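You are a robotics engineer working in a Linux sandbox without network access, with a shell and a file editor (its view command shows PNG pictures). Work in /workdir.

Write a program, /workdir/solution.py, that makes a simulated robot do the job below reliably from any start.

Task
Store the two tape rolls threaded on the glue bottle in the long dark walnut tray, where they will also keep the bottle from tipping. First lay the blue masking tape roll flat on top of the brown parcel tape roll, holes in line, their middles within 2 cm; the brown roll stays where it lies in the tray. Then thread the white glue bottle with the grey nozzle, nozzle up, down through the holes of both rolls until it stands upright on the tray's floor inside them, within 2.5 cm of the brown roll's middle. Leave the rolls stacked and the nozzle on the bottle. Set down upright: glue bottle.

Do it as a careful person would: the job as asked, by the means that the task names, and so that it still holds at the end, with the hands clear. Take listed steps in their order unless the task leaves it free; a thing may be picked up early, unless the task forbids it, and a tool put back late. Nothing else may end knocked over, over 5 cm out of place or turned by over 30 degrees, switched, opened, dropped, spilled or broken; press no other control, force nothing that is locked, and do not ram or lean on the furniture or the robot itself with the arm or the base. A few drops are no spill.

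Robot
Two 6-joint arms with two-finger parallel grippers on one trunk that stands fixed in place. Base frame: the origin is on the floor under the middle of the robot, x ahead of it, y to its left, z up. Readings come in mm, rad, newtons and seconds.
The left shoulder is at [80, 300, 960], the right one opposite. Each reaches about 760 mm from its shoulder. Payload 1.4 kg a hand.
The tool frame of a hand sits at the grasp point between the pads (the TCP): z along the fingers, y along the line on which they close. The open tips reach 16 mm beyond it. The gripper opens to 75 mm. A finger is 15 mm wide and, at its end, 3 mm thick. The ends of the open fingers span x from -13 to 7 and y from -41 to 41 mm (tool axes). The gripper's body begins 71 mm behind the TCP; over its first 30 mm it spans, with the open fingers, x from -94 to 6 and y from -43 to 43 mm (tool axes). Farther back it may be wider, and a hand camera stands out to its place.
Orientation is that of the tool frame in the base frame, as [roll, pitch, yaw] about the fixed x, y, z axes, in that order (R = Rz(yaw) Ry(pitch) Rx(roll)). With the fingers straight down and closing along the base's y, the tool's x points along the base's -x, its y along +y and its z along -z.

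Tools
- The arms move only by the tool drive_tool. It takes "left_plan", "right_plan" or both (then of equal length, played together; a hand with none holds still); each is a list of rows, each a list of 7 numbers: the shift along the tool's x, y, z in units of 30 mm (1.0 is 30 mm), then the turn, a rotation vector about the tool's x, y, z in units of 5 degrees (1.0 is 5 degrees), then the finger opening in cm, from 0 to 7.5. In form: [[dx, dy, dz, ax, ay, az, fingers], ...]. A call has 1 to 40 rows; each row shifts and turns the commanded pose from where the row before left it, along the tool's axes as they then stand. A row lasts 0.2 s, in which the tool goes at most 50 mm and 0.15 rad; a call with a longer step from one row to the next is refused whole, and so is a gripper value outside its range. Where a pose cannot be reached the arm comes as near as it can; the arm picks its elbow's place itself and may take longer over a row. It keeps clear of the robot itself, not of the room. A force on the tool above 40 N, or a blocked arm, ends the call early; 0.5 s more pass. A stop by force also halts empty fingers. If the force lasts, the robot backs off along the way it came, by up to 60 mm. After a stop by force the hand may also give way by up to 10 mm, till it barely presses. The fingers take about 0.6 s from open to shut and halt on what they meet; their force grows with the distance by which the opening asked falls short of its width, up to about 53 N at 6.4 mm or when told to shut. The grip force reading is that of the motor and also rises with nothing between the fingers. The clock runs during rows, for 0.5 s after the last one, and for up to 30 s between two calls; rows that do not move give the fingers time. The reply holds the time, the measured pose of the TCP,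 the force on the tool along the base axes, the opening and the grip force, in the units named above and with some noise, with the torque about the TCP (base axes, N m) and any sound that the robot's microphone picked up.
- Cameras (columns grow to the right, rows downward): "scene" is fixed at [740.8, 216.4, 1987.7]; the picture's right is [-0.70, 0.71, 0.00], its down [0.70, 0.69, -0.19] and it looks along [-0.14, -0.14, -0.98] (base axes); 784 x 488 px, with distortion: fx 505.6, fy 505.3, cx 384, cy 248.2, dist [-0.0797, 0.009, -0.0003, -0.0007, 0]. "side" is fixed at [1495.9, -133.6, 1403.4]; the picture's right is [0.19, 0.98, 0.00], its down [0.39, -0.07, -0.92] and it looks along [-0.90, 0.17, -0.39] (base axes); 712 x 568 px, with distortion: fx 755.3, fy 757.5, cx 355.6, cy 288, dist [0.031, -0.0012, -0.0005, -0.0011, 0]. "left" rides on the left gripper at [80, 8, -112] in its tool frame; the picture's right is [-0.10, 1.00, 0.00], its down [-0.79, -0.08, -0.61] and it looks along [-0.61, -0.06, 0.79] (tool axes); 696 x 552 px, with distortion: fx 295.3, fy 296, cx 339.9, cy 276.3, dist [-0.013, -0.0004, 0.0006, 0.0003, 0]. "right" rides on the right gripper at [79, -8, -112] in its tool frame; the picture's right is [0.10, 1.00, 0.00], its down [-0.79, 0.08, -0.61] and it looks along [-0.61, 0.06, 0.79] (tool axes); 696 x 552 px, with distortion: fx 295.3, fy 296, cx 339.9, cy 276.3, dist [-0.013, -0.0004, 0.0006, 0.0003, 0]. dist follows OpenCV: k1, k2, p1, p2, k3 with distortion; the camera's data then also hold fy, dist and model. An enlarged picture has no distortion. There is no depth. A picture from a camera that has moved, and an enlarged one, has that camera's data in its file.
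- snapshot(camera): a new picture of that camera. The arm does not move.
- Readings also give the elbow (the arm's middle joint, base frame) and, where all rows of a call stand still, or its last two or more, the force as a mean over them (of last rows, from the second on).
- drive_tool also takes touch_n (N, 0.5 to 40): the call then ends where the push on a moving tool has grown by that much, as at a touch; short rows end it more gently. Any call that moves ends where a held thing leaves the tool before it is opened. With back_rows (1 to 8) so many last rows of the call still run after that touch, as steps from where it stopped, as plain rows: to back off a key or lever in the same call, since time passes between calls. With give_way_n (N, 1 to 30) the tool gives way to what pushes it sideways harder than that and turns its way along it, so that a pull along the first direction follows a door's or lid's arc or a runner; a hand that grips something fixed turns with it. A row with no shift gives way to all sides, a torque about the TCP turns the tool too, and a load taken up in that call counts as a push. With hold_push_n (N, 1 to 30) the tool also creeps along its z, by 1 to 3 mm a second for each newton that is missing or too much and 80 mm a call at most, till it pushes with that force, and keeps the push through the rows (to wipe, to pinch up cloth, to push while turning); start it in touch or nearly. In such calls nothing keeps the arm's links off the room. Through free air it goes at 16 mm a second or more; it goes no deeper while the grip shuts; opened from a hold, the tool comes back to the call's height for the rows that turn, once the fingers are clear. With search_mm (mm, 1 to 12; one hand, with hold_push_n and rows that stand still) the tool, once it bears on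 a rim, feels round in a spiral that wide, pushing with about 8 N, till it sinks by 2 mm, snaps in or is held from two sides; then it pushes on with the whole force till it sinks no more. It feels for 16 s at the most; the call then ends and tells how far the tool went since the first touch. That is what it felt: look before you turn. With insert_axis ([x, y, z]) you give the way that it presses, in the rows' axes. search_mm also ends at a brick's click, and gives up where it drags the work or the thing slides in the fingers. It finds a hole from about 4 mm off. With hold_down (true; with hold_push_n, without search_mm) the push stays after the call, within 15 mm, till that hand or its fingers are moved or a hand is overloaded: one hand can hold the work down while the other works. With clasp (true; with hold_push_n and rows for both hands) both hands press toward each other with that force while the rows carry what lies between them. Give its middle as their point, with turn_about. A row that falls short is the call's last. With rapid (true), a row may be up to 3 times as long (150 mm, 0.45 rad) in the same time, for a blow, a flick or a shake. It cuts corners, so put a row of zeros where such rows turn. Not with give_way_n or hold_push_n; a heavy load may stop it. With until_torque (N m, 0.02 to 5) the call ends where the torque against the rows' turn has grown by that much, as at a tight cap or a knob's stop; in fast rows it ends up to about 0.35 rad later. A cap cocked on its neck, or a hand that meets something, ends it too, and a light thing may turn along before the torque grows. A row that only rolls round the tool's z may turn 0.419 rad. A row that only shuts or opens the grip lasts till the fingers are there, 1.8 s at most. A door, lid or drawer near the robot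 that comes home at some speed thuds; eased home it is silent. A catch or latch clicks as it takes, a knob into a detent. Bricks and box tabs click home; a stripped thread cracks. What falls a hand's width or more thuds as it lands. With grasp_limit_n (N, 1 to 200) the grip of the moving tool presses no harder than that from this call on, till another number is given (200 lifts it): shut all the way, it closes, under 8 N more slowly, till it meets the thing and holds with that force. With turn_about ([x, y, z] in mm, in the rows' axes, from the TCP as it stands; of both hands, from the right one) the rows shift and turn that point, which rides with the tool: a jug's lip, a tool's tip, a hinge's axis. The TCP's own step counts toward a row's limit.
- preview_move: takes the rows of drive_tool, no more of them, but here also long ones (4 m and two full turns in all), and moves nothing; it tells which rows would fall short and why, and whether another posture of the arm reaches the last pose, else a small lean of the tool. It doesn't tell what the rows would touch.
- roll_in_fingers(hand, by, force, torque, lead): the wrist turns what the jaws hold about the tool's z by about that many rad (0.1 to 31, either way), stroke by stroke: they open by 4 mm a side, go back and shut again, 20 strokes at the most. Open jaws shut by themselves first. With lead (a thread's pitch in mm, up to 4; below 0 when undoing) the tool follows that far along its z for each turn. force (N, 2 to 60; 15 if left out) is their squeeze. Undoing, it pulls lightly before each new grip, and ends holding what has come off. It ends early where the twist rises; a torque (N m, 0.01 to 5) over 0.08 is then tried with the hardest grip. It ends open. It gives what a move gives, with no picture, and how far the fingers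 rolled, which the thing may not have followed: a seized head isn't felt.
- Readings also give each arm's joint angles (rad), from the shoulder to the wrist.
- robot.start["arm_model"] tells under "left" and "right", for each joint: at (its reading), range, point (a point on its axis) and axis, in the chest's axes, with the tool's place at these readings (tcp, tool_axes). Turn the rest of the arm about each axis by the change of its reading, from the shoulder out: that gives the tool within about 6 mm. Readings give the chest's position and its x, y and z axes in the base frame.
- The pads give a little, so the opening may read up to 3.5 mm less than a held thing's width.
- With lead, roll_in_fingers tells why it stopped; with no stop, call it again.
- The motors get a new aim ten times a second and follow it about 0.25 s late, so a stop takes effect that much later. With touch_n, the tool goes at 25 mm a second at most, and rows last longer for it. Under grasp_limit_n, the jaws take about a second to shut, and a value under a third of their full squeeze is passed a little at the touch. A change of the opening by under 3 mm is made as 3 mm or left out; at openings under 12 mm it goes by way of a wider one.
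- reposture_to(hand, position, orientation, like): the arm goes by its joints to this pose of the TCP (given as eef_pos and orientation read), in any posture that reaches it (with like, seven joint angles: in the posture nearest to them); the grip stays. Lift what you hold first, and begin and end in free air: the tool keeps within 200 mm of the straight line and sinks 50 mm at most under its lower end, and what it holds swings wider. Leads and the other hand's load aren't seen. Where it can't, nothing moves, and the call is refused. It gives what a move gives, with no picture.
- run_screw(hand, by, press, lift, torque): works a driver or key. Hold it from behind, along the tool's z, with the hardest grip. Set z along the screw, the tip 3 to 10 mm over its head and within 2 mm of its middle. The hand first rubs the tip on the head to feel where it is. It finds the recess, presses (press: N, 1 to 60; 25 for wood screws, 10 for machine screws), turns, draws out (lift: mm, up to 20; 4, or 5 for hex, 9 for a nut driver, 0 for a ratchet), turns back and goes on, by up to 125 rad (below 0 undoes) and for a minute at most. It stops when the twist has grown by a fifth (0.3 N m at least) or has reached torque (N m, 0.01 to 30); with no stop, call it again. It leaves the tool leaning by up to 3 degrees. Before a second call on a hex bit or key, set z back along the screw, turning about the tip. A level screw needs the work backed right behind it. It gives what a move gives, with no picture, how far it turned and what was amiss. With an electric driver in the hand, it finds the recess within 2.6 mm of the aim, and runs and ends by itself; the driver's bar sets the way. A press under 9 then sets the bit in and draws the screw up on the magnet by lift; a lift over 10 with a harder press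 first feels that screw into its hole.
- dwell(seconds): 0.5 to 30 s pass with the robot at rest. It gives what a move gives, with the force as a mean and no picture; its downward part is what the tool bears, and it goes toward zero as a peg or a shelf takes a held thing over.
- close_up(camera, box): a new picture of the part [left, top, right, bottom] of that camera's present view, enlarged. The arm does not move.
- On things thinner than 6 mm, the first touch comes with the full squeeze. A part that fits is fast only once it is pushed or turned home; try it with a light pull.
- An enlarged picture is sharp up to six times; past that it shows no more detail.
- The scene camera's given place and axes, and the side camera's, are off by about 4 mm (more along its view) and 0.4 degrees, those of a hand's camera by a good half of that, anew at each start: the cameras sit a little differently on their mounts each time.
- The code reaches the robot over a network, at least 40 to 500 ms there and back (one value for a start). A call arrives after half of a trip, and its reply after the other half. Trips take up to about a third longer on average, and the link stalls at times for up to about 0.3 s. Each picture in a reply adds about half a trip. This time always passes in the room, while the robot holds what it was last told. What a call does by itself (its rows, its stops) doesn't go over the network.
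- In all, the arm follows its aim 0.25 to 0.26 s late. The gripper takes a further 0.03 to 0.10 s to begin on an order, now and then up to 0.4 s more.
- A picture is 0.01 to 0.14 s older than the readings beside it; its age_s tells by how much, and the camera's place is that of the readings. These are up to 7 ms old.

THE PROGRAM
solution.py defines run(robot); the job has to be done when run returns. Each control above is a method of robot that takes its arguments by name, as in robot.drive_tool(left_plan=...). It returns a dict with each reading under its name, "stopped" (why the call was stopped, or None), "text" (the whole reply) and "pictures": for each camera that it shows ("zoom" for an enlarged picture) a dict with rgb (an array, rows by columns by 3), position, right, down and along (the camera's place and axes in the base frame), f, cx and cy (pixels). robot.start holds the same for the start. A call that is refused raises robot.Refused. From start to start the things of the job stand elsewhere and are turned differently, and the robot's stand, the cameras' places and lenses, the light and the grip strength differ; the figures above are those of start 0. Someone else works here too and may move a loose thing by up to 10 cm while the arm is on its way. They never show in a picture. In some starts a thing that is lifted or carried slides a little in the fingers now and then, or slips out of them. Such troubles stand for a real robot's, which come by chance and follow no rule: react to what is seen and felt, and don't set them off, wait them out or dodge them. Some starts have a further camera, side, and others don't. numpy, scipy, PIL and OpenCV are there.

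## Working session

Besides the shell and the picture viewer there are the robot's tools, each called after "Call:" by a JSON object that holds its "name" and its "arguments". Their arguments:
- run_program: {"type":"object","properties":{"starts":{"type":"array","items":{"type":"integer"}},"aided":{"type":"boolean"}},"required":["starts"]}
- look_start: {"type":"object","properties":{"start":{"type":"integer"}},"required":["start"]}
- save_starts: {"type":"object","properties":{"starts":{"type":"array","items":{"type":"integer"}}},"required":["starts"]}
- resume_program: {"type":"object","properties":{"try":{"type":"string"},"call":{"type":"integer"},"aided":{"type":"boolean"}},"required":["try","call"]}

Start 0 reads:
t: 0.0
left_eef_pos: [397.7, 299.9, 885.4]
left_orientation: [3.135, 0.002, 3.133]
left_wrist_force: [-0.9, -1.3, 0.1]
left_ft_torque: [0.01, -0.02, -0.02]
left_finger_gap: 75.0
left_finger_force: 0.0
left_joint angles: [0.005, 0.468, 0.0, 1.625, 1.047, 1.578, -0.005]
left_elbow: [199.0, 298.9, 1196.0]
right_eef_pos: [394.0, -300.3, 884.4]
right_orientation: [3.133, -0.012, 3.141]
right_wrist_force: [-0.9, -0.5, -1.1]
right_ft_torque: [0.03, -0.01, 0.04]
right_finger_gap: 75.0
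right_finger_force: 0.0
right_joint angles: [-0.005, 0.468, 0.0, 1.628, 1.056, 1.562, -0.005]
right_elbow: [199.1, -301.1, 1195.9]
chest position: [-0.0, 0.0, 960.1]
chest axes: [[1.0, 0.0, 0.0], [0.0, 1.0, 0.0], [0.0, 0.0, 1.0]]
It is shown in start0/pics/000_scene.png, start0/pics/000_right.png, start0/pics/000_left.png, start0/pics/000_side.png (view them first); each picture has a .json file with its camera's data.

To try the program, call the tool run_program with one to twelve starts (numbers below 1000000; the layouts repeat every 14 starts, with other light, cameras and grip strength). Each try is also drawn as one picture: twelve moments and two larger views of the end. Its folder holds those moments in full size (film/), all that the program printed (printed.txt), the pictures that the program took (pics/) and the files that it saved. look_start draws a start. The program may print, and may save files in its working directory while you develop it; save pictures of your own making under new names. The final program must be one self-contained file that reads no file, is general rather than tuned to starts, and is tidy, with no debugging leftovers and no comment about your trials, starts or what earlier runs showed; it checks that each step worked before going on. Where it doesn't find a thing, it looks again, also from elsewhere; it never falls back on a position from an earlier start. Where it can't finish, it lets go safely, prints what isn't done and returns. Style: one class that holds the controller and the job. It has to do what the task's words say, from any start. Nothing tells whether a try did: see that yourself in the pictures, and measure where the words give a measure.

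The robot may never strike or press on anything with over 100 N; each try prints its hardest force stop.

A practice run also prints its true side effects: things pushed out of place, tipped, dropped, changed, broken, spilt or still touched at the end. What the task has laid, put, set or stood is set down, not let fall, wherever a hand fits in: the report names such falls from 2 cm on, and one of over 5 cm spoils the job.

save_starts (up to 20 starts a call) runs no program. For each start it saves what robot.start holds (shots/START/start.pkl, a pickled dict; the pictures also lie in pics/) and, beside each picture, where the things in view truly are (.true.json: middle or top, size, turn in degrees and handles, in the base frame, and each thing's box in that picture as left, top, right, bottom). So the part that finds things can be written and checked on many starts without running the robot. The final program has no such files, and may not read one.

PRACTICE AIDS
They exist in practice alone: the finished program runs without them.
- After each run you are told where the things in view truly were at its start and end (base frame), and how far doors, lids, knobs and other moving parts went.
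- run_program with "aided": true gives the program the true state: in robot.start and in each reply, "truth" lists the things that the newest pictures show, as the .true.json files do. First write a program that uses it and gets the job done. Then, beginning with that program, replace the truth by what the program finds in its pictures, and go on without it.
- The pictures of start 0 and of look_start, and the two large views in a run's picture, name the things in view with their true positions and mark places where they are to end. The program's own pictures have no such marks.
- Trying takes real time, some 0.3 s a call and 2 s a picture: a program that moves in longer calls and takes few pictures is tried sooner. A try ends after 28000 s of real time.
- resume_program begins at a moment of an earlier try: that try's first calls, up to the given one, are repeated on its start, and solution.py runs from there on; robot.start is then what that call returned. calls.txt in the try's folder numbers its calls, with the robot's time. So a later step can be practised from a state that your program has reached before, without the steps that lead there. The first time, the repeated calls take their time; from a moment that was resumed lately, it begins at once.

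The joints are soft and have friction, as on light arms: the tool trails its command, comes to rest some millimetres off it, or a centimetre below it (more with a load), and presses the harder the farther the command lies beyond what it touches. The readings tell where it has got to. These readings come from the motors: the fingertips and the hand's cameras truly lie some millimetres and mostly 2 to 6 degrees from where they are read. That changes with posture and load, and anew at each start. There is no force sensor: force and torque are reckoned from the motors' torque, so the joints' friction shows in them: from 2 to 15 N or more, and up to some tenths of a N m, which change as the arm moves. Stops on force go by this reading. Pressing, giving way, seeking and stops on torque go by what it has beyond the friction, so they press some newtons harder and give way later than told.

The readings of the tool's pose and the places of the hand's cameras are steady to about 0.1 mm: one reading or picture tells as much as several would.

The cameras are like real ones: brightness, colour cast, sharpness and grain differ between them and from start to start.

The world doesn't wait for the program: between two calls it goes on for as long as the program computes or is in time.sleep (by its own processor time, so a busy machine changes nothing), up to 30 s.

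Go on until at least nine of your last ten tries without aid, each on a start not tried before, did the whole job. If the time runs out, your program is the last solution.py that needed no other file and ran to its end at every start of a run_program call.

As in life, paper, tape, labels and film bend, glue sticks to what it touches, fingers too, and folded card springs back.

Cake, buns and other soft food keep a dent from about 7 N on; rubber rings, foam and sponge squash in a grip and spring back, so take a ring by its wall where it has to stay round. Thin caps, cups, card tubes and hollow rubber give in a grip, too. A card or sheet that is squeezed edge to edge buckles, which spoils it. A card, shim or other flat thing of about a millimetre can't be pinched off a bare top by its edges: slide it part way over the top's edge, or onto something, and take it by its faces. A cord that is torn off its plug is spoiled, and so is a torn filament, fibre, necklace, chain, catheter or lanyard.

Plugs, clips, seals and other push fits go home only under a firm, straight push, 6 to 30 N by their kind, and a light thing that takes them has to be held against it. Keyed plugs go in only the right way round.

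```bash
cd /workdir; ls -laR . | head -50; cat start0/pics/*.json; nproc; free -g; python3 -V; pip list 2>/dev/null
```

```text
.:
total 16
drwxr-xr-x  4 agent agent 4096 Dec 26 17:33 .
drwxr-xr-x 22 root  root  4096 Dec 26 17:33 ..
drwxr-xr-x  2 agent agent 4096 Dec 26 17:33 pics
drwxr-xr-x  3 agent agent 4096 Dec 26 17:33 start0

./pics:
total 8
drwxr-xr-x 2 agent agent 4096 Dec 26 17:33 .
drwxr-xr-x 4 agent agent 4096 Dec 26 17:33 ..

./start0:
total 12
drwxr-xr-x 3 agent agent 4096 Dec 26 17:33 .
drwxr-xr-x 4 agent agent 4096 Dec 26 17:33 ..
drwxr-xr-x 2 agent agent 4096 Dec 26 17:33 pics

./start0/pics:
total 2044
drwxr-xr-x 2 agent agent   4096 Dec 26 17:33 .
drwxr-xr-x 3 agent agent   4096 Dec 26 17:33 ..
-rw-r--r-- 1 agent agent    274 Jan  1  1970 000_left.json
-rw-r--r-- 1 agent agent 423624 Jan  1  1970 000_left.png
-rw-r--r-- 1 agent agent    271 Jan  1  1970 000_right.json
-rw-r--r-- 1 agent agent 500398 Jan  1  1970 000_right.png
-rw-r--r-- 1 agent agent    273 Jan  1  1970 000_scene.json
-rw-r--r-- 1 agent agent 656866 Jan  1  1970 000_scene.png
-rw-r--r-- 1 agent agent    273 Jan  1  1970 000_side.json
-rw-r--r-- 1 agent agent 475517 Jan  1  1970 000_side.png
{"position": [318.0, 307.9, 997.0], "right": [0.1084, 0.9941, 0.0073], "down": [0.7848, -0.0901, 0.6132], "along": [0.6102, -0.0608, -0.7899], "f": 295.3, "cx": 339.9, "cy": 276.3, "fy": 296.0, "dist": [-0.013, -0.0004, 0.0006, 0.0003, 0], "model": "radial", "age_s": 0.022}{"position": [316.4, -308.5, 997.4], "right": [-0.0964, 0.9953, 0.01], "down": [0.7946, 0.0708, 0.6029], "along": [0.5993, 0.066, -0.7977], "f": 295.3, "cx": 339.9, "cy": 276.3, "fy": 296.0, "dist": [-0.013, -0.0004, 0.0006, 0.0003, 0], "model": "radial", "age_s": 0.018}{"position": [740.8, 216.4, 1987.7], "right": [-0.7042, 0.71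, 0.0], "down": [0.6966, 0.6909, -0.1937], "along": [-0.1375, -0.1364, -0.9811], "f": 505.6, "cx": 384.0, "cy": 248.2, "fy": 505.3, "dist": [-0.0797, 0.009, -0.0003, -0.0007, 0], "model": "radial", "age_s": 0.027}{"position": [1495.9, -133.6, 1403.4], "right": [0.19, 0.9818, 0.0], "down": [0.3868, -0.0749, -0.9191], "along": [-0.9024, 0.1747, -0.394], "f": 755.3, "cx": 355.6, "cy": 288.0, "fy": 757.5, "dist": [0.031, -0.0012, -0.0005, -0.0011, 0], "model": "radial", "age_s": 0.027}2
               total        used        free      shared  buff/cache   available
Mem:               3           0           3           0           0           3
Swap:              0           0           0
Python 3.13.15
```

View /workdir/start0/pics/000_scene.png

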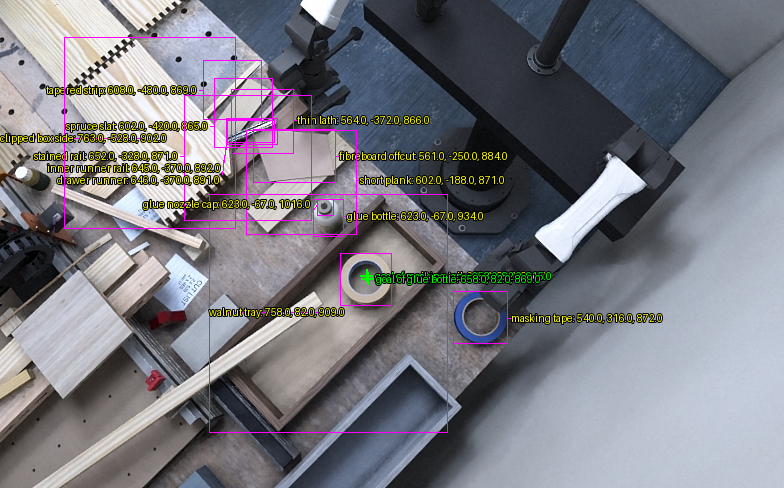

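View /workdir/start0/pics/000_right.png

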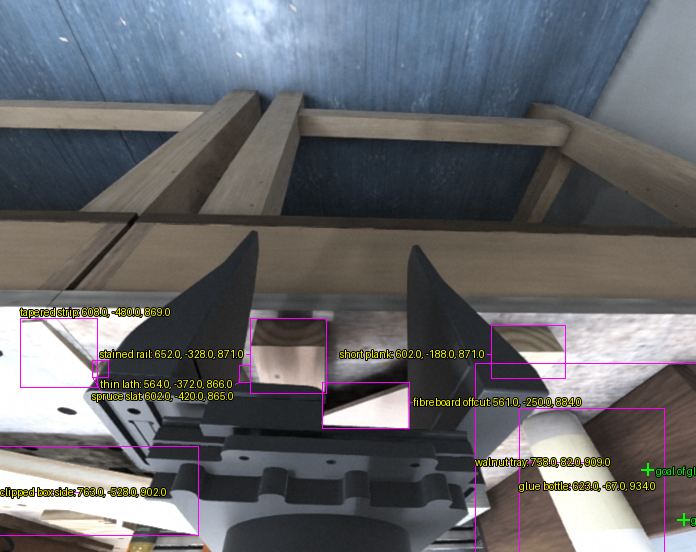

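View /workdir/start0/pics/000_left.png

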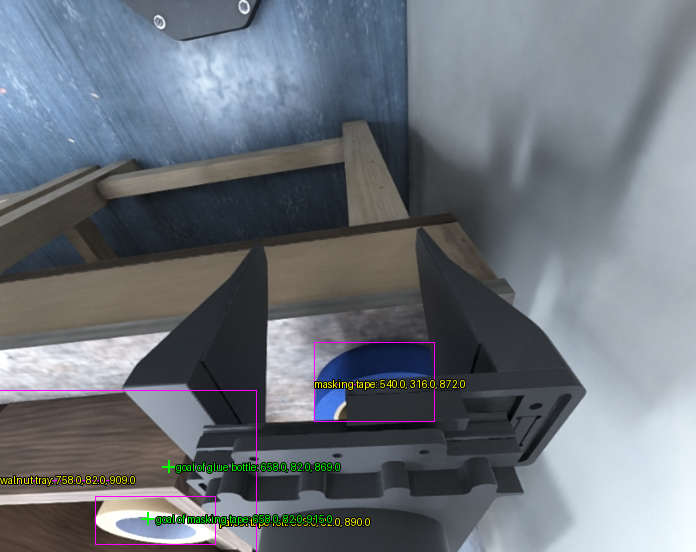

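View /workdir/start0/pics/000_side.png

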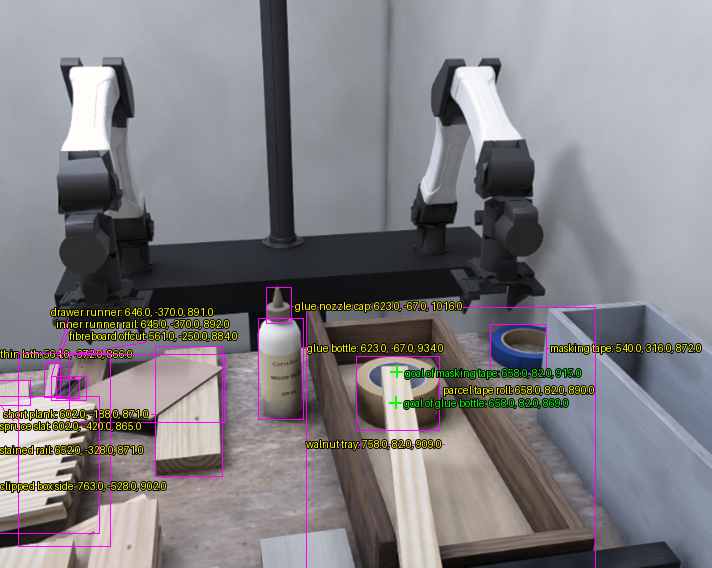

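Call:
{"name": "save_starts", "arguments": {"starts": [0,1,2,3,4,5,6,7,8,9,10,11,12,13,14,15,16,17,18,19]}}

```text
shots/0: start.pkl, pics/000_scene.true.json, pics/000_right.true.json, pics/000_left.true.json, pics/000_side.true.json
shots/1: start.pkl, pics/000_scene.true.json, pics/000_right.true.json, pics/000_left.true.json, pics/000_side.true.json
shots/2: start.pkl, pics/000_scene.true.json, pics/000_right.true.json, pics/000_left.true.json, pics/000_side.true.json
shots/3: start.pkl, pics/000_scene.true.json, pics/000_right.true.json, pics/000_left.true.json, pics/000_side.true.json
shots/4: start.pkl, pics/000_scene.true.json, pics/000_right.true.json, pics/000_left.true.json, pics/000_side.true.json
shots/5: start.pkl, pics/000_scene.true.json, pics/000_right.true.json, pics/000_left.true.json, pics/000_side.true.json
shots/6: start.pkl, pics/000_scene.true.json, pics/000_right.true.json, pics/000_left.true.json, pics/000_side.true.json
shots/7: start.pkl, pics/000_scene.true.json, pics/000_right.true.json, pics/000_left.true.json, pics/000_side.true.json
shots/8: start.pkl, pics/000_scene.true.json, pics/000_right.true.json, pics/000_left.true.json, pics/000_side.true.json
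shots/9: start.pkl, pics/000_scene.true.json, pics/000_right.true.json, pics/000_left.true.json, pics/000_side.true.json
shots/10: start.pkl, pics/000_scene.true.json, pics/000_right.true.json, pics/000_left.true.json, pics/000_side.true.json
shots/11: start.pkl, pics/000_scene.true.json, pics/000_right.true.json, pics/000_left.true.json, pics/000_side.true.json
shots/12: start.pkl, pics/000_scene.true.json, pics/000_right.true.json, pics/000_left.true.json, pics/000_side.true.json
shots/13: start.pkl, pics/000_scene.true.json, pics/000_right.true.json, pics/000_left.true.json, pics/000_side.true.json
shots/14: start.pkl, pics/000_scene.true.json, pics/000_right.true.json, pics/000_left.true.json, pics/000_side.true.json
shots/15: start.pkl, pics/000_scene.true.json, pics/000_right.true.json, pics/000_left.true.json, pics/000_side.true.json
shots/16: start.pkl, pics/000_scene.true.json, pics/000_right.true.json, pics/000_left.true.json, pics/000_side.true.json
shots/17: start.pkl, pics/000_scene.true.json, pics/000_right.true.json, pics/000_left.true.json, pics/000_side.true.json
shots/18: start.pkl, pics/000_scene.true.json, pics/000_right.true.json, pics/000_left.true.json, pics/000_side.true.json
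shots/19: start.pkl, pics/000_scene.true.json, pics/000_right.true.json, pics/000_left.true.json, pics/000_side.true.json
```

```bash
cd /workdir; ls shots/0 shots/0/pics; cat shots/0/pics/000_scene.true.json; echo; python3 -c "
import pickle
s=pickle.load(open('shots/0/start.pkl','rb'))
for k,v in s.items():
    if k=='pictures':
        for c,p in v.items(): print(c,{a:(b if a!='rgb' else b.shape) for a,b in p.items()})
    else: print(k,repr(v))
"
```

```text
shots/0:
pics
start.pkl

shots/0/pics:
000_left.json
000_left.png
000_left.true.json
000_right.json
000_right.png
000_right.true.json
000_scene.json
000_scene.png
000_scene.true.json
000_side.json
000_side.png
000_side.true.json
{"time_s": 0.0, "things": [{"name": "masking tape", "centre": [540.0, 316.0, 872.0], "size": [112.0, 112.0, 25.0], "yaw": 53.0, "tilt": 0, "foot_top_z": [860.0, 885.0], "box": [453, 291, 507, 343]}, {"name": "parcel tape roll", "centre": [658.0, 82.0, 890.0], "size": [110.0, 107.0, 48.0], "yaw": 0.0, "tilt": 0, "foot_top_z": [866.0, 914.0], "box": [340, 253, 391, 305]}, {"name": "glue bottle", "centre": [623.0, -67.0, 934.0], "size": [54.0, 54.0, 148.0], "yaw": 106.0, "tilt": 0, "foot_top_z": [860.0, 1008.0], "box": [313, 199, 343, 236]}, {"name": "walnut tray", "centre": [758.0, 82.0, 909.0], "size": [490.0, 200.0, 97.0], "yaw": 0.0, "tilt": 0, "foot_top_z": [860.0, 957.0], "box": [209, 194, 447, 432]}, {"name": "thin lath", "centre": [564.0, -372.0, 866.0], "size": [211.0, 13.0, 12.0], "yaw": 5.0, "tilt": 0, "foot_top_z": [860.0, 872.0], "box": [231, 89, 293, 153]}, {"name": "fibreboard offcut", "centre": [561.0, -250.0, 884.0], "size": [183.0, 160.0, 4.0], "yaw": 66.0, "tilt": 0, "foot_top_z": [882.0, 886.0], "box": [253, 129, 335, 182]}, {"name": "short plank", "centre": [602.0, -188.0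, 871.0], "size": [275.0, 75.0, 22.0], "yaw": 0.0, "tilt": 0, "foot_top_z": [860.0, 882.0], "box": [246, 130, 356, 234]}, {"name": "spruce slat", "centre": [602.0, -420.0, 865.0], "size": [200.0, 67.0, 11.0], "yaw": 13.0, "tilt": 0, "foot_top_z": [860.0, 871.0], "box": [214, 78, 272, 147]}, {"name": "stained rail", "centre": [652.0, -328.0, 871.0], "size": [385.0, 45.0, 22.0], "yaw": 0.0, "tilt": 0, "foot_top_z": [860.0, 882.0], "box": [184, 95, 311, 220]}, {"name": "inner runner rail", "centre": [645.0, -370.0, 892.0], "moves": "slides", "axis": [-0.93, 0.36, 0.0], "now": 0.0, "shut_open": [0.0, 140.0], "box": [227, 120, 274, 142]}, {"name": "drawer runner", "centre": [646.0, -370.0, 891.0], "size": [210.0, 17.0, 10.0], "yaw": -21.0, "tilt": 0, "foot_top_z": [886.0, 897.0], "box": [226, 118, 277, 144]}, {"name": "tapered strip", "centre": [608.0, -480.0, 869.0], "size": [290.0, 15.0, 18.0], "yaw": 6.0, "tilt": 0, "foot_top_z": [860.0, 878.0], "box": [203, 60, 261, 119]}, {"name": "glue nozzle cap", "centre": [623.0, -67.0, 1016.0], "size": [29.0, 29.0, 41.0], "yaw": 106.0, "tilt": 0, "foot_top_z": [995.0, 1036.0], "box": [317, 199, 333, 215]}, {"name": "clipped box side", "centre": [763.0, -528.0, 902.0], "size": [220.0, 485.0, 16.0], "yaw": -3.0, "tilt": 8, "foot_top_z": [860.0, 945.0], "box": [64, 37, 235, 228]}]}
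stopped None
text 't: 0.0\nleft_eef_pos: [397.7, 299.9, 885.4]\nleft_orientation: [3.135, 0.002, 3.133]\nleft_wrist_force: [-0.9, -1.3, 0.1]\nleft_ft_torque: [0.01, -0.02, -0.02]\nleft_finger_gap: 75.0\nleft_finger_force: 0.0\nleft_joint angles: [0.005, 0.468, 0.0, 1.625, 1.047, 1.578, -0.005]\nleft_elbow: [199.0, 298.9, 1196.0]\nright_eef_pos: [394.0, -300.3, 884.4]\nright_orientation: [3.133, -0.012, 3.141]\nright_wrist_force: [-0.9, -0.5, -1.1]\nright_ft_torque: [0.03, -0.01, 0.04]\nright_finger_gap: 75.0\nright_finger_force: 0.0\nright_joint angles: [-0.005, 0.468, 0.0, 1.628, 1.056, 1.562, -0.005]\nright_elbow: [199.1, -301.1, 1195.9]\nchest position: [-0.0, 0.0, 960.1]\nchest axes: [[1.0, 0.0, 0.0], [0.0, 1.0, 0.0], [0.0, 0.0, 1.0]]'
t 0.0
left_eef_pos [397.7, 299.9, 885.4]
left_orientation [3.135, 0.002, 3.133]
left_wrist_force [-0.9, -1.3, 0.1]
left_ft_torque [0.01, -0.02, -0.02]
left_finger_gap 75.0
left_finger_force 0.0
left_joint angles [0.005, 0.468, 0.0, 1.625, 1.047, 1.578, -0.005]
left_elbow [199.0, 298.9, 1196.0]
right_eef_pos [394.0, -300.3, 884.4]
right_orientation [3.133, -0.012, 3.141]
right_wrist_force [-0.9, -0.5, -1.1]
right_ft_torque [0.03, -0.01, 0.04]
right_finger_gap 75.0
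right_finger_force 0.0
right_joint angles [-0.005, 0.468, 0.0, 1.628, 1.056, 1.562, -0.005]
right_elbow [199.1, -301.1, 1195.9]
chest position [-0.0, 0.0, 960.1]
chest axes [[1.0, 0.0, 0.0], [0.0, 1.0, 0.0], [0.0, 0.0, 1.0]]
scene {'position': array([ 740.8,  216.4, 1987.7]), 'right': array([-0.7042,  0.71  ,  0.    ]), 'down': array([ 0.6966,  0.6909, -0.1937]), 'along': array([-0.1375, -0.1364, -0.9811]), 'f': 505.6, 'cx': 384.0, 'cy': 248.2, 'fy': 505.3, 'dist': array([-0.0797,  0.009 , -0.0003, -0.0007,  0.    ]), 'model': 'radial', 'age_s': 0.027, 'rgb': (488, 784, 3)}
right {'position': array([ 316.4, -308.5,  997.4]), 'right': array([-0.0964,  0.9953,  0.01  ]), 'down': array([0.7946, 0.0708, 0.6029]), 'along': array([ 0.5993,  0.066 , -0.7977]), 'f': 295.3, 'cx': 339.9, 'cy': 276.3, 'fy': 296.0, 'dist': array([-0.013 , -0.0004,  0.0006,  0.0003,  0.    ]), 'model': 'radial', 'age_s': 0.018, 'rgb': (552, 696, 3)}
left {'position': array([318. , 307.9, 997. ]), 'right': array([0.1084, 0.9941, 0.0073]), 'down': array([ 0.7848, -0.0901,  0.6132]), 'along': array([ 0.6102, -0.0608, -0.7899]), 'f': 295.3, 'cx': 339.9, 'cy': 276.3, 'fy': 296.0, 'dist': array([-0.013 , -0.0004,  0.0006,  0.0003,  0.    ]), 'model': 'radial', 'age_s': 0.022, 'rgb': (552, 696, 3)}
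side {'position': array([1495.9, -133.6, 1403.4]), 'right': array([0.19  , 0.9818, 0.    ]), 'down': array([ 0.3868, -0.0749, -0.9191]), 'along': array([-0.9024,  0.1747, -0.394 ]), 'f': 755.3, 'cx': 355.6, 'cy': 288.0, 'fy': 757.5, 'dist': array([ 0.031 , -0.0012, -0.0005, -0.0011,  0.    ]), 'model': 'radial', 'age_s': 0.027, 'rgb': (568, 712, 3)}
arm_model {'left': {'at': [0.00471, 0.46688, 0.0, 1.62543, 1.04702, 1.57848, -0.00471], 'range': [[-2.58309, 3.01942], [-1.53589, 2.05949], [0.0, 0.0], [0.03491, 3.05433], [-1.53589, 1.53589], [0.03491, 3.10669], [-2.05949, 2.05949]], 'point': [[60.0, 300.0, -40.9], [80.0, 299.9, 0.0], [80.0, 299.9, 0.0], [198.8, 299.3, 235.7], [441.2, 298.2, 165.7], [480.8, 298.0, 91.8], [441.4, 298.5, 56.4]], 'axis': [[0.0, 0.0, -1.0], [0.0047, 1.0, 0.0], [0.0, 0.0, 0.0], [0.0047, 1.0, 0.0], [0.0047, 1.0, 0.0], [1.0, -0.0047, 0.0022], [-0.0022, -0.0076, 1.0]], 'slides': [False, False, False, False, False, False, False], 'tcp': [397.7, 299.9, -74.7], 'tool_axes': [[-1.0, 0.0094, -0.0022], [0.0093, 0.9999, 0.0076], [0.0022, 0.0076, -1.0]]}, 'right': {'at': [-0.00471, 0.46845, 0.0, 1.62926, 1.05627, 1.5619, -0.00506], 'range': [[-2.58309, 3.01942], [-1.53589, 2.05949], [0.0, 0.0], [0.03491, 3.05433], [-1.53589, 1.53589], [0.03491, 3.10669], [-2.05949, 2.05949]], 'point': [[60.0, -300.0, -40.9], [80.0, -300.1, 0.0], [80.0, -300.1, 0.0], [199.2, -300.6, 235.6], [441.1, -301.8, 164.2], [479.7, -302.0, 89.8], [439.8, -301.5, 54.9]], 'axis': [[0.0, 0.0, 1.0], [0.0047, 1.0, 0.0], [0.0, 0.0, 0.0], [0.0047, 1.0, 0.0], [0.0047, 1.0, 0.0], [-0.9999, 0.0047, 0.0123], [-0.0123, 0.0089, -0.9999]], 'slides': [False, False, False, False, False, False, False], 'tcp': [394.2, -300.3, -75.5], 'tool_axes': [[-0.9999, -0.0003, 0.0123], [-0.0002, 1.0, 0.0089], [-0.0123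, 0.0089, -0.9999]]}}
```

```bash
cd /workdir; cat > tools_overview.py <<'E'
import pickle, json, sys, numpy as np, cv2
for i in range(20):
    s=pickle.load(open(f'shots/{i}/start.pkl','rb'))
    T={}
    for c in s['pictures']:
        for t in json.load(open(f'shots/{i}/pics/000_{c}.true.json'))['things']: T.setdefault(t['name'],t)
    print(i, list(s['pictures']), 'chest',s['chest position'], 'scene',s['pictures']['scene']['position'], s['pictures']['scene']['rgb'].shape,s['pictures']['scene']['f'], 'L',s['left_eef_pos'],'R',s['right_eef_pos'])
    for n in ['masking tape','parcel tape roll','glue bottle','glue nozzle cap','walnut tray']:
        t=T.get(n)
        print('   ',n, None if t is None else (t['centre'],t['size'],t['yaw'],t['tilt'],t['foot_top_z']))
    print('    others:',[n for n in T if n not in ['masking tape','parcel tape roll','glue bottle','glue nozzle cap','walnut tray']])
E
python3 tools_overview.py
```

```text
0 ['scene', 'right', 'left', 'side'] chest [-0.0, 0.0, 960.1] scene [ 740.8  216.4 1987.7] (488, 784, 3) 505.6 L [397.7, 299.9, 885.4] R [394.0, -300.3, 884.4]
    masking tape ([540.0, 316.0, 872.0], [112.0, 112.0, 25.0], 53.0, 0, [860.0, 885.0])
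    parcel tape roll ([658.0, 82.0, 890.0], [110.0, 107.0, 48.0], 0.0, 0, [866.0, 914.0])
    glue bottle ([623.0, -67.0, 934.0], [54.0, 54.0, 148.0], 106.0, 0, [860.0, 1008.0])
    glue nozzle cap ([623.0, -67.0, 1016.0], [29.0, 29.0, 41.0], 106.0, 0, [995.0, 1036.0])
    walnut tray ([758.0, 82.0, 909.0], [490.0, 200.0, 97.0], 0.0, 0, [860.0, 957.0])
    others: ['thin lath', 'fibreboard offcut', 'short plank', 'spruce slat', 'stained rail', 'inner runner rail', 'drawer runner', 'tapered strip', 'clipped box side']
1 ['scene', 'right', 'left', 'side'] chest [0.0, -0.1, 959.8] scene [ 525.7 -217.  1947.1] (488, 784, 3) 621.9 L [397.8, 297.6, 885.6] R [396.3, -302.8, 884.2]
    masking tape ([556.0, 258.0, 872.0], [112.0, 112.0, 25.0], 83.0, 0, [860.0, 885.0])
    parcel tape roll ([658.0, 32.0, 890.0], [110.0, 107.0, 48.0], 0.0, 0, [866.0, 914.0])
    glue bottle ([642.0, -124.0, 934.0], [54.0, 54.0, 148.0], 17.0, 0, [860.0, 1008.0])
    glue nozzle cap ([642.0, -124.0, 1016.0], [29.0, 29.0, 41.0], 17.0, 0, [995.0, 1036.0])
    walnut tray ([758.0, 32.0, 909.0], [490.0, 200.0, 97.0], 0.0, 0, [860.0, 957.0])
    others: ['fibreboard offcut', 'thin lath', 'short plank', 'spruce slat', 'stained rail', 'inner runner rail', 'drawer runner', 'tapered strip', 'squat block', 'pine block']
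2 ['scene', 'right', 'left', 'side'] chest [0.0, 0.1, 959.8] scene [ 916.6  169.8 1947.4] (488, 784, 3) 468.6 L [397.9, 300.1, 885.4] R [397.2, -300.4, 884.3]
    masking tape ([605.0, 236.0, 872.0], [112.0, 112.0, 25.0], 158.0, 0, [860.0, 885.0])
    parcel tape roll ([658.0, 32.0, 890.0], [110.0, 107.0, 48.0], 0.0, 0, [866.0, 914.0])
    glue bottle ([619.0, -113.0, 934.0], [54.0, 54.0, 148.0], -167.0, 0, [860.0, 1008.0])
    glue nozzle cap ([619.0, -113.0, 1016.0], [29.0, 29.0, 41.0], -167.0, 0, [995.0, 1036.0])
    walnut tray ([758.0, 32.0, 909.0], [490.0, 200.0, 97.0], 0.0, 0, [860.0, 957.0])
    others: ['fibreboard offcut', 'thin lath', 'short plank', 'spruce slat', 'stained rail', 'inner runner rail', 'drawer runner', 'tapered strip', 'squat block', 'pine block']
3 ['scene', 'right', 'left', 'side'] chest [-0.1, 0.0, 960.0] scene [ 627.8 -150.9 1971.4] (488, 784, 3) 621.9 L [396.5, 299.5, 885.4] R [396.6, -302.8, 884.3]
    masking tape ([536.0, 264.0, 872.0], [112.0, 112.0, 25.0], -53.0, 0, [860.0, 885.0])
    parcel tape roll ([658.0, 32.0, 890.0], [110.0, 107.0, 48.0], 0.0, 0, [866.0, 914.0])
    glue bottle ([678.0, -131.0, 934.0], [54.0, 54.0, 148.0], -98.0, 0, [860.0, 1008.0])
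    glue nozzle cap ([678.0, -131.0, 1016.0], [29.0, 29.0, 41.0], -98.0, 0, [995.0, 1036.0])
    walnut tray ([758.0, 32.0, 909.0], [490.0, 200.0, 97.0], 0.0, 0, [860.0, 957.0])
    others: ['fibreboard offcut', 'thin lath', 'short plank', 'spruce slat', 'stained rail', 'inner runner rail', 'drawer runner', 'tapered strip', 'squat block', 'pine block']
4 ['scene', 'right', 'left', 'side'] chest [-0.0, 0.1, 959.9] scene [ 574.  -292.  1943.1] (488, 784, 3) 621.9 L [397.8, 302.6, 885.4] R [397.6, -299.8, 884.6]
    masking tape ([578.0, 301.0, 872.0], [112.0, 112.0, 25.0], -107.0, 0, [860.0, 885.0])
    parcel tape roll ([658.0, 82.0, 890.0], [110.0, 107.0, 48.0], 0.0, 0, [866.0, 914.0])
    glue bottle ([616.0, -72.0, 934.0], [54.0, 54.0, 148.0], -136.0, 0, [860.0, 1008.0])
    glue nozzle cap ([616.0, -72.0, 1016.0], [29.0, 29.0, 41.0], -136.0, 0, [995.0, 1036.0])
    walnut tray ([758.0, 82.0, 909.0], [490.0, 200.0, 97.0], 0.0, 0, [860.0, 957.0])
    others: ['thin lath', 'fibreboard offcut', 'short plank', 'spruce slat', 'stained rail', 'inner runner rail', 'drawer runner', 'tapered strip', 'clipped box side']
5 ['scene', 'right', 'left', 'side'] chest [-0.0, 0.1, 960.0] scene [ 832.  -232.4 1910.1] (488, 784, 3) 621.9 L [399.6, 300.5, 884.4] R [396.8, -297.6, 884.3]
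    masking tape ([504.0, 238.0, 872.0], [112.0, 112.0, 25.0], -160.0, 0, [860.0, 885.0])
    parcel tape roll ([658.0, 32.0, 890.0], [110.0, 107.0, 48.0], 0.0, 0, [866.0, 914.0])
    glue bottle ([664.0, -134.0, 934.0], [54.0, 54.0, 148.0], -13.0, 0, [860.0, 1008.0])
    glue nozzle cap ([664.0, -134.0, 1016.0], [29.0, 29.0, 41.0], -13.0, 0, [995.0, 1036.0])
    walnut tray ([758.0, 32.0, 909.0], [490.0, 200.0, 97.0], 0.0, 0, [860.0, 957.0])
    others: ['fibreboard offcut', 'thin lath', 'short plank', 'stained rail', 'spruce slat', 'inner runner rail', 'drawer runner', 'tapered strip', 'squat block', 'pine block']
6 ['scene', 'right', 'left', 'side'] chest [-0.1, 0.0, 960.0] scene [ 537.2  -59.  1976.2] (488, 784, 3) 621.9 L [397.3, 297.2, 885.9] R [397.6, -302.6, 884.4]
    masking tape ([574.0, 257.0, 872.0], [112.0, 112.0, 25.0], 2.0, 0, [860.0, 885.0])
    parcel tape roll ([658.0, 32.0, 890.0], [110.0, 107.0, 48.0], 0.0, 0, [866.0, 914.0])
    glue bottle ([699.0, -131.0, 934.0], [54.0, 54.0, 148.0], 133.0, 0, [860.0, 1008.0])
    glue nozzle cap ([699.0, -131.0, 1016.0], [29.0, 29.0, 41.0], 133.0, 0, [995.0, 1036.0])
    walnut tray ([758.0, 32.0, 909.0], [490.0, 200.0, 97.0], 0.0, 0, [860.0, 957.0])
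    others: ['fibreboard offcut', 'thin lath', 'short plank', 'spruce slat', 'stained rail', 'inner runner rail', 'drawer runner', 'tapered strip', 'squat block', 'pine block']
7 ['scene', 'right', 'left', 'side'] chest [0.0, -0.0, 959.9] scene [ 575.1  -80.4 1966.5] (488, 784, 3) 605.1 L [395.7, 301.2, 887.4] R [397.6, -297.6, 884.5]
    masking tape ([548.0, 234.0, 872.0], [112.0, 112.0, 25.0], 3.0, 0, [860.0, 885.0])
    parcel tape roll ([658.0, 32.0, 890.0], [110.0, 107.0, 48.0], 0.0, 0, [866.0, 914.0])
    glue bottle ([805.0, -238.0, 934.0], [54.0, 54.0, 148.0], -79.0, 0, [860.0, 1008.0])
    glue nozzle cap ([805.0, -238.0, 1016.0], [29.0, 29.0, 41.0], -79.0, 0, [995.0, 1036.0])
    walnut tray ([758.0, 32.0, 909.0], [490.0, 200.0, 97.0], 0.0, 0, [860.0, 957.0])
    others: ['fibreboard offcut', 'thin lath', 'short plank', 'stained rail', 'spruce slat', 'inner runner rail', 'drawer runner', 'tapered strip', 'squat block', 'pine block']
8 ['scene', 'right', 'left', 'side'] chest [0.1, -0.2, 960.2] scene [ 272.3   -6.8 2297.9] (488, 784, 3) 621.9 L [398.1, 298.8, 885.7] R [394.7, -300.2, 884.4]
    masking tape ([600.0, 306.0, 872.0], [112.0, 112.0, 25.0], -5.0, 0, [860.0, 885.0])
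    parcel tape roll ([658.0, 32.0, 890.0], [110.0, 107.0, 48.0], 0.0, 0, [866.0, 914.0])
    glue bottle ([600.0, -134.0, 934.0], [54.0, 54.0, 148.0], 5.0, 0, [860.0, 1008.0])
    glue nozzle cap ([600.0, -134.0, 1016.0], [29.0, 29.0, 41.0], 5.0, 0, [995.0, 1036.0])
    walnut tray ([758.0, 32.0, 909.0], [490.0, 200.0, 97.0], 0.0, 0, [860.0, 957.0])
    others: ['fibreboard offcut', 'thin lath', 'short plank', 'spruce slat', 'stained rail', 'inner runner rail', 'drawer runner', 'tapered strip', 'squat block', 'pine block']
9 ['scene', 'right', 'left', 'side'] chest [-0.1, 0.1, 959.8] scene [ 816.4   24.9 1985.7] (488, 784, 3) 461.3 L [397.0, 299.9, 885.2] R [393.9, -301.8, 884.3]
    masking tape ([568.0, 278.0, 872.0], [112.0, 112.0, 25.0], -104.0, 0, [860.0, 885.0])
    parcel tape roll ([658.0, 32.0, 890.0], [110.0, 107.0, 48.0], 0.0, 0, [866.0, 914.0])
    glue bottle ([614.0, -128.0, 934.0], [54.0, 54.0, 148.0], -107.0, 0, [860.0, 1008.0])
    glue nozzle cap ([614.0, -128.0, 1016.0], [29.0, 29.0, 41.0], -107.0, 0, [995.0, 1036.0])
    walnut tray ([758.0, 32.0, 909.0], [490.0, 200.0, 97.0], 0.0, 0, [860.0, 957.0])
    others: ['fibreboard offcut', 'thin lath', 'short plank', 'spruce slat', 'stained rail', 'inner runner rail', 'drawer runner', 'tapered strip', 'squat block']
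10 ['scene', 'right', 'left', 'side'] chest [-0.0, 0.0, 960.0] scene [ 698.6 -111.8 1993.3] (488, 784, 3) 621.9 L [397.9, 300.2, 885.0] R [396.3, -300.3, 884.3]
    masking tape ([593.0, 278.0, 872.0], [112.0, 112.0, 25.0], -171.0, 0, [860.0, 885.0])
    parcel tape roll ([658.0, 82.0, 890.0], [110.0, 107.0, 48.0], 0.0, 0, [866.0, 914.0])
    glue bottle ([655.0, -86.0, 934.0], [54.0, 54.0, 148.0], -80.0, 0, [860.0, 1008.0])
    glue nozzle cap ([655.0, -86.0, 1016.0], [29.0, 29.0, 41.0], -80.0, 0, [995.0, 1036.0])
    walnut tray ([758.0, 82.0, 909.0], [490.0, 200.0, 97.0], 0.0, 0, [860.0, 957.0])
    others: ['thin lath', 'fibreboard offcut', 'short plank', 'spruce slat', 'stained rail', 'inner runner rail', 'drawer runner', 'tapered strip', 'pine block', 'clipped box side']
11 ['scene', 'right', 'left', 'side'] chest [-0.1, -0.1, 960.1] scene [ 557.7  317.1 1939.7] (488, 784, 3) 600.7 L [396.5, 300.7, 885.0] R [397.8, -297.6, 884.5]
    masking tape ([579.0, 264.0, 872.0], [112.0, 112.0, 25.0], 150.0, 0, [860.0, 885.0])
    parcel tape roll ([658.0, 32.0, 890.0], [110.0, 107.0, 48.0], 0.0, 0, [866.0, 914.0])
    glue bottle ([690.0, -137.0, 934.0], [54.0, 54.0, 148.0], 70.0, 0, [860.0, 1008.0])
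    glue nozzle cap ([690.0, -137.0, 1016.0], [29.0, 29.0, 41.0], 70.0, 0, [995.0, 1036.0])
    walnut tray ([758.0, 32.0, 909.0], [490.0, 200.0, 97.0], 0.0, 0, [860.0, 957.0])
    others: ['fibreboard offcut', 'thin lath', 'short plank', 'stained rail', 'spruce slat', 'inner runner rail', 'drawer runner', 'tapered strip', 'squat block', 'pine block']
12 ['scene', 'right', 'left', 'side'] chest [-0.1, -0.0, 960.0] scene [ 569.5  364.1 1946.2] (488, 784, 3) 621.9 L [393.2, 298.5, 894.2] R [396.6, -303.1, 884.3]
    masking tape ([602.0, 298.0, 872.0], [112.0, 112.0, 25.0], -77.0, 0, [860.0, 885.0])
    parcel tape roll ([658.0, 82.0, 890.0], [110.0, 107.0, 48.0], 0.0, 0, [866.0, 914.0])
    glue bottle ([625.0, -65.0, 934.0], [54.0, 54.0, 148.0], -73.0, 0, [860.0, 1008.0])
    glue nozzle cap ([625.0, -65.0, 1016.0], [29.0, 29.0, 41.0], -73.0, 0, [995.0, 1036.0])
    walnut tray ([758.0, 82.0, 909.0], [490.0, 200.0, 97.0], 0.0, 0, [860.0, 957.0])
    others: ['thin lath', 'fibreboard offcut', 'spruce slat', 'short plank', 'inner runner rail', 'stained rail', 'drawer runner', 'tapered strip', 'pine block', 'clipped box side']
13 ['scene', 'right', 'left', 'side'] chest [-0.2, 0.3, 960.1] scene [ 408.7 -238.3 1915.9] (488, 784, 3) 621.9 L [397.7, 302.5, 885.6] R [397.7, -298.6, 884.8]
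    masking tape ([532.0, 277.0, 872.0], [112.0, 112.0, 25.0], -56.0, 0, [860.0, 885.0])
    parcel tape roll ([658.0, 32.0, 890.0], [110.0, 107.0, 48.0], 0.0, 0, [866.0, 914.0])
    glue bottle ([655.0, -118.0, 934.0], [54.0, 54.0, 148.0], -73.0, 0, [860.0, 1008.0])
    glue nozzle cap ([655.0, -118.0, 1016.0], [29.0, 29.0, 41.0], -73.0, 0, [995.0, 1036.0])
    walnut tray ([758.0, 32.0, 909.0], [490.0, 200.0, 97.0], 0.0, 0, [860.0, 957.0])
    others: ['fibreboard offcut', 'thin lath', 'short plank', 'stained rail', 'spruce slat', 'inner runner rail', 'drawer runner', 'tapered strip', 'squat block', 'pine block']
14 ['scene', 'right', 'left', 'side'] chest [0.1, -0.0, 960.0] scene [ 824.  -283.3 1928.8] (488, 784, 3) 621.9 L [397.9, 302.9, 886.6] R [394.1, -300.3, 885.2]
    masking tape ([540.0, 316.0, 872.0], [112.0, 112.0, 25.0], 53.0, 0, [860.0, 885.0])
    parcel tape roll ([658.0, 82.0, 890.0], [110.0, 107.0, 48.0], 0.0, 0, [866.0, 914.0])
    glue bottle ([623.0, -67.0, 934.0], [54.0, 54.0, 148.0], 106.0, 0, [860.0, 1008.0])
    glue nozzle cap ([623.0, -67.0, 1016.0], [29.0, 29.0, 41.0], 106.0, 0, [995.0, 1036.0])
    walnut tray ([758.0, 82.0, 909.0], [490.0, 200.0, 97.0], 0.0, 0, [860.0, 957.0])
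    others: ['thin lath', 'fibreboard offcut', 'short plank', 'spruce slat', 'stained rail', 'inner runner rail', 'drawer runner', 'tapered strip', 'clipped box side']
15 ['scene', 'right', 'left', 'side'] chest [0.1, 0.0, 960.1] scene [ 333.2 -106.8 1918. ] (488, 784, 3) 621.9 L [397.2, 300.8, 885.0] R [396.2, -302.5, 884.4]
    masking tape ([556.0, 258.0, 872.0], [112.0, 112.0, 25.0], 83.0, 0, [860.0, 885.0])
    parcel tape roll ([658.0, 32.0, 890.0], [110.0, 107.0, 48.0], 0.0, 0, [866.0, 914.0])
    glue bottle ([642.0, -124.0, 934.0], [54.0, 54.0, 148.0], 17.0, 0, [860.0, 1008.0])
    glue nozzle cap ([642.0, -124.0, 1016.0], [29.0, 29.0, 41.0], 17.0, 0, [995.0, 1036.0])
    walnut tray ([758.0, 32.0, 909.0], [490.0, 200.0, 97.0], 0.0, 0, [860.0, 957.0])
    others: ['fibreboard offcut', 'thin lath', 'short plank', 'spruce slat', 'stained rail', 'inner runner rail', 'drawer runner', 'tapered strip']
16 ['scene', 'right', 'left', 'side'] chest [0.3, -0.1, 959.9] scene [ 713.8  -65.6 1990. ] (488, 784, 3) 621.9 L [397.5, 300.4, 886.8] R [397.7, -300.1, 885.5]
    masking tape ([605.0, 236.0, 872.0], [112.0, 112.0, 25.0], 158.0, 0, [860.0, 885.0])
    parcel tape roll ([658.0, 32.0, 890.0], [110.0, 107.0, 48.0], 0.0, 0, [866.0, 914.0])
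    glue bottle ([619.0, -113.0, 934.0], [54.0, 54.0, 148.0], -167.0, 0, [860.0, 1008.0])
    glue nozzle cap ([619.0, -113.0, 1016.0], [29.0, 29.0, 41.0], -167.0, 0, [995.0, 1036.0])
    walnut tray ([758.0, 32.0, 909.0], [490.0, 200.0, 97.0], 0.0, 0, [860.0, 957.0])
    others: ['fibreboard offcut', 'thin lath', 'short plank', 'spruce slat', 'stained rail', 'inner runner rail', 'drawer runner', 'tapered strip', 'squat block', 'pine block']
17 ['scene', 'right', 'left', 'side'] chest [-0.1, 0.0, 960.0] scene [ 812.6 -167.2 1951. ] (488, 784, 3) 621.9 L [396.9, 300.9, 885.2] R [396.6, -300.1, 884.3]
    masking tape ([536.0, 264.0, 872.0], [112.0, 112.0, 25.0], -53.0, 0, [860.0, 885.0])
    parcel tape roll ([658.0, 32.0, 890.0], [110.0, 107.0, 48.0], 0.0, 0, [866.0, 914.0])
    glue bottle ([678.0, -131.0, 934.0], [54.0, 54.0, 148.0], -98.0, 0, [860.0, 1008.0])
    glue nozzle cap ([678.0, -131.0, 1016.0], [29.0, 29.0, 41.0], -98.0, 0, [995.0, 1036.0])
    walnut tray ([758.0, 32.0, 909.0], [490.0, 200.0, 97.0], 0.0, 0, [860.0, 957.0])
    others: ['fibreboard offcut', 'thin lath', 'short plank', 'spruce slat', 'stained rail', 'inner runner rail', 'drawer runner', 'tapered strip', 'squat block', 'pine block']
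18 ['scene', 'right', 'left', 'side'] chest [0.1, 0.1, 959.8] scene [ 819.   -84.5 1987.7] (488, 784, 3) 592.6 L [397.2, 299.5, 884.7] R [397.8, -299.9, 884.2]
    masking tape ([578.0, 301.0, 872.0], [112.0, 112.0, 25.0], -107.0, 0, [860.0, 885.0])
    parcel tape roll ([658.0, 82.0, 890.0], [110.0, 107.0, 48.0], 0.0, 0, [866.0, 914.0])
    glue bottle ([616.0, -72.0, 934.0], [54.0, 54.0, 148.0], -136.0, 0, [860.0, 1008.0])
    glue nozzle cap ([616.0, -72.0, 1016.0], [29.0, 29.0, 41.0], -136.0, 0, [995.0, 1036.0])
    walnut tray ([758.0, 82.0, 909.0], [490.0, 200.0, 97.0], 0.0, 0, [860.0, 957.0])
    others: ['thin lath', 'fibreboard offcut', 'short plank', 'spruce slat', 'stained rail', 'inner runner rail', 'drawer runner', 'tapered strip', 'clipped box side']
19 ['scene', 'right', 'left', 'side'] chest [0.1, 0.0, 960.0] scene [ 424.1  -38.7 1943.1] (488, 784, 3) 591.9 L [399.4, 300.5, 886.1] R [397.5, -299.8, 885.3]
    masking tape ([504.0, 238.0, 872.0], [112.0, 112.0, 25.0], -160.0, 0, [860.0, 885.0])
    parcel tape roll ([658.0, 32.0, 890.0], [110.0, 107.0, 48.0], 0.0, 0, [866.0, 914.0])
    glue bottle ([664.0, -134.0, 934.0], [54.0, 54.0, 148.0], -13.0, 0, [860.0, 1008.0])
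    glue nozzle cap ([664.0, -134.0, 1016.0], [29.0, 29.0, 41.0], -13.0, 0, [995.0, 1036.0])
    walnut tray ([758.0, 32.0, 909.0], [490.0, 200.0, 97.0], 0.0, 0, [860.0, 957.0])
    others: ['fibreboard offcut', 'thin lath', 'short plank', 'spruce slat', 'stained rail', 'inner runner rail', 'drawer runner', 'tapered strip']
```

```bash
cd /workdir; mkdir -p view; cat > mont.py <<'E'
import sys, cv2, numpy as np
def mont(files, cols, out, scale=1.0, labels=None):
    ims=[cv2.imread(f) if isinstance(f,str) else f for f in files]
    ims=[cv2.resize(i,None,fx=scale,fy=scale,interpolation=cv2.INTER_AREA if scale<1 else cv2.INTER_CUBIC) for i in ims]
    h=max(i.shape[0] for i in ims); w=max(i.shape[1] for i in ims)
    rows=(len(ims)+cols-1)//cols
    M=np.zeros((rows*h,cols*w,3),np.uint8)
    for k,i in enumerate(ims):
        r,c=divmod(k,cols); M[r*h:r*h+i.shape[0],c*w:c*w+i.shape[1]]=i
        if labels: cv2.putText(M,str(labels[k]),(c*w+5,r*h+20),0,0.6,(0,255,255),2)
    cv2.imwrite(out,M)
if __name__=='__main__':
    mont(sys.argv[4:],int(sys.argv[2]),sys.argv[1],float(sys.argv[3]),[f.split('/')[-1] for f in sys.argv[4:]])
E
python3 -c "
from mont import *
mont([f'shots/{i}/pics/000_scene.png' for i in range(0,6)],2,'view/a.png',1,list(range(0,6)))
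mont([f'shots/{i}/pics/000_scene.png' for i in range(6,12)],2,'view/b.png',1,list(range(6,12)))
mont([f'shots/{i}/pics/000_side.png' for i in range(0,12)],4,'view/c.png',0.6,list(range(0,12)))
"
```

```text
(no output)
```

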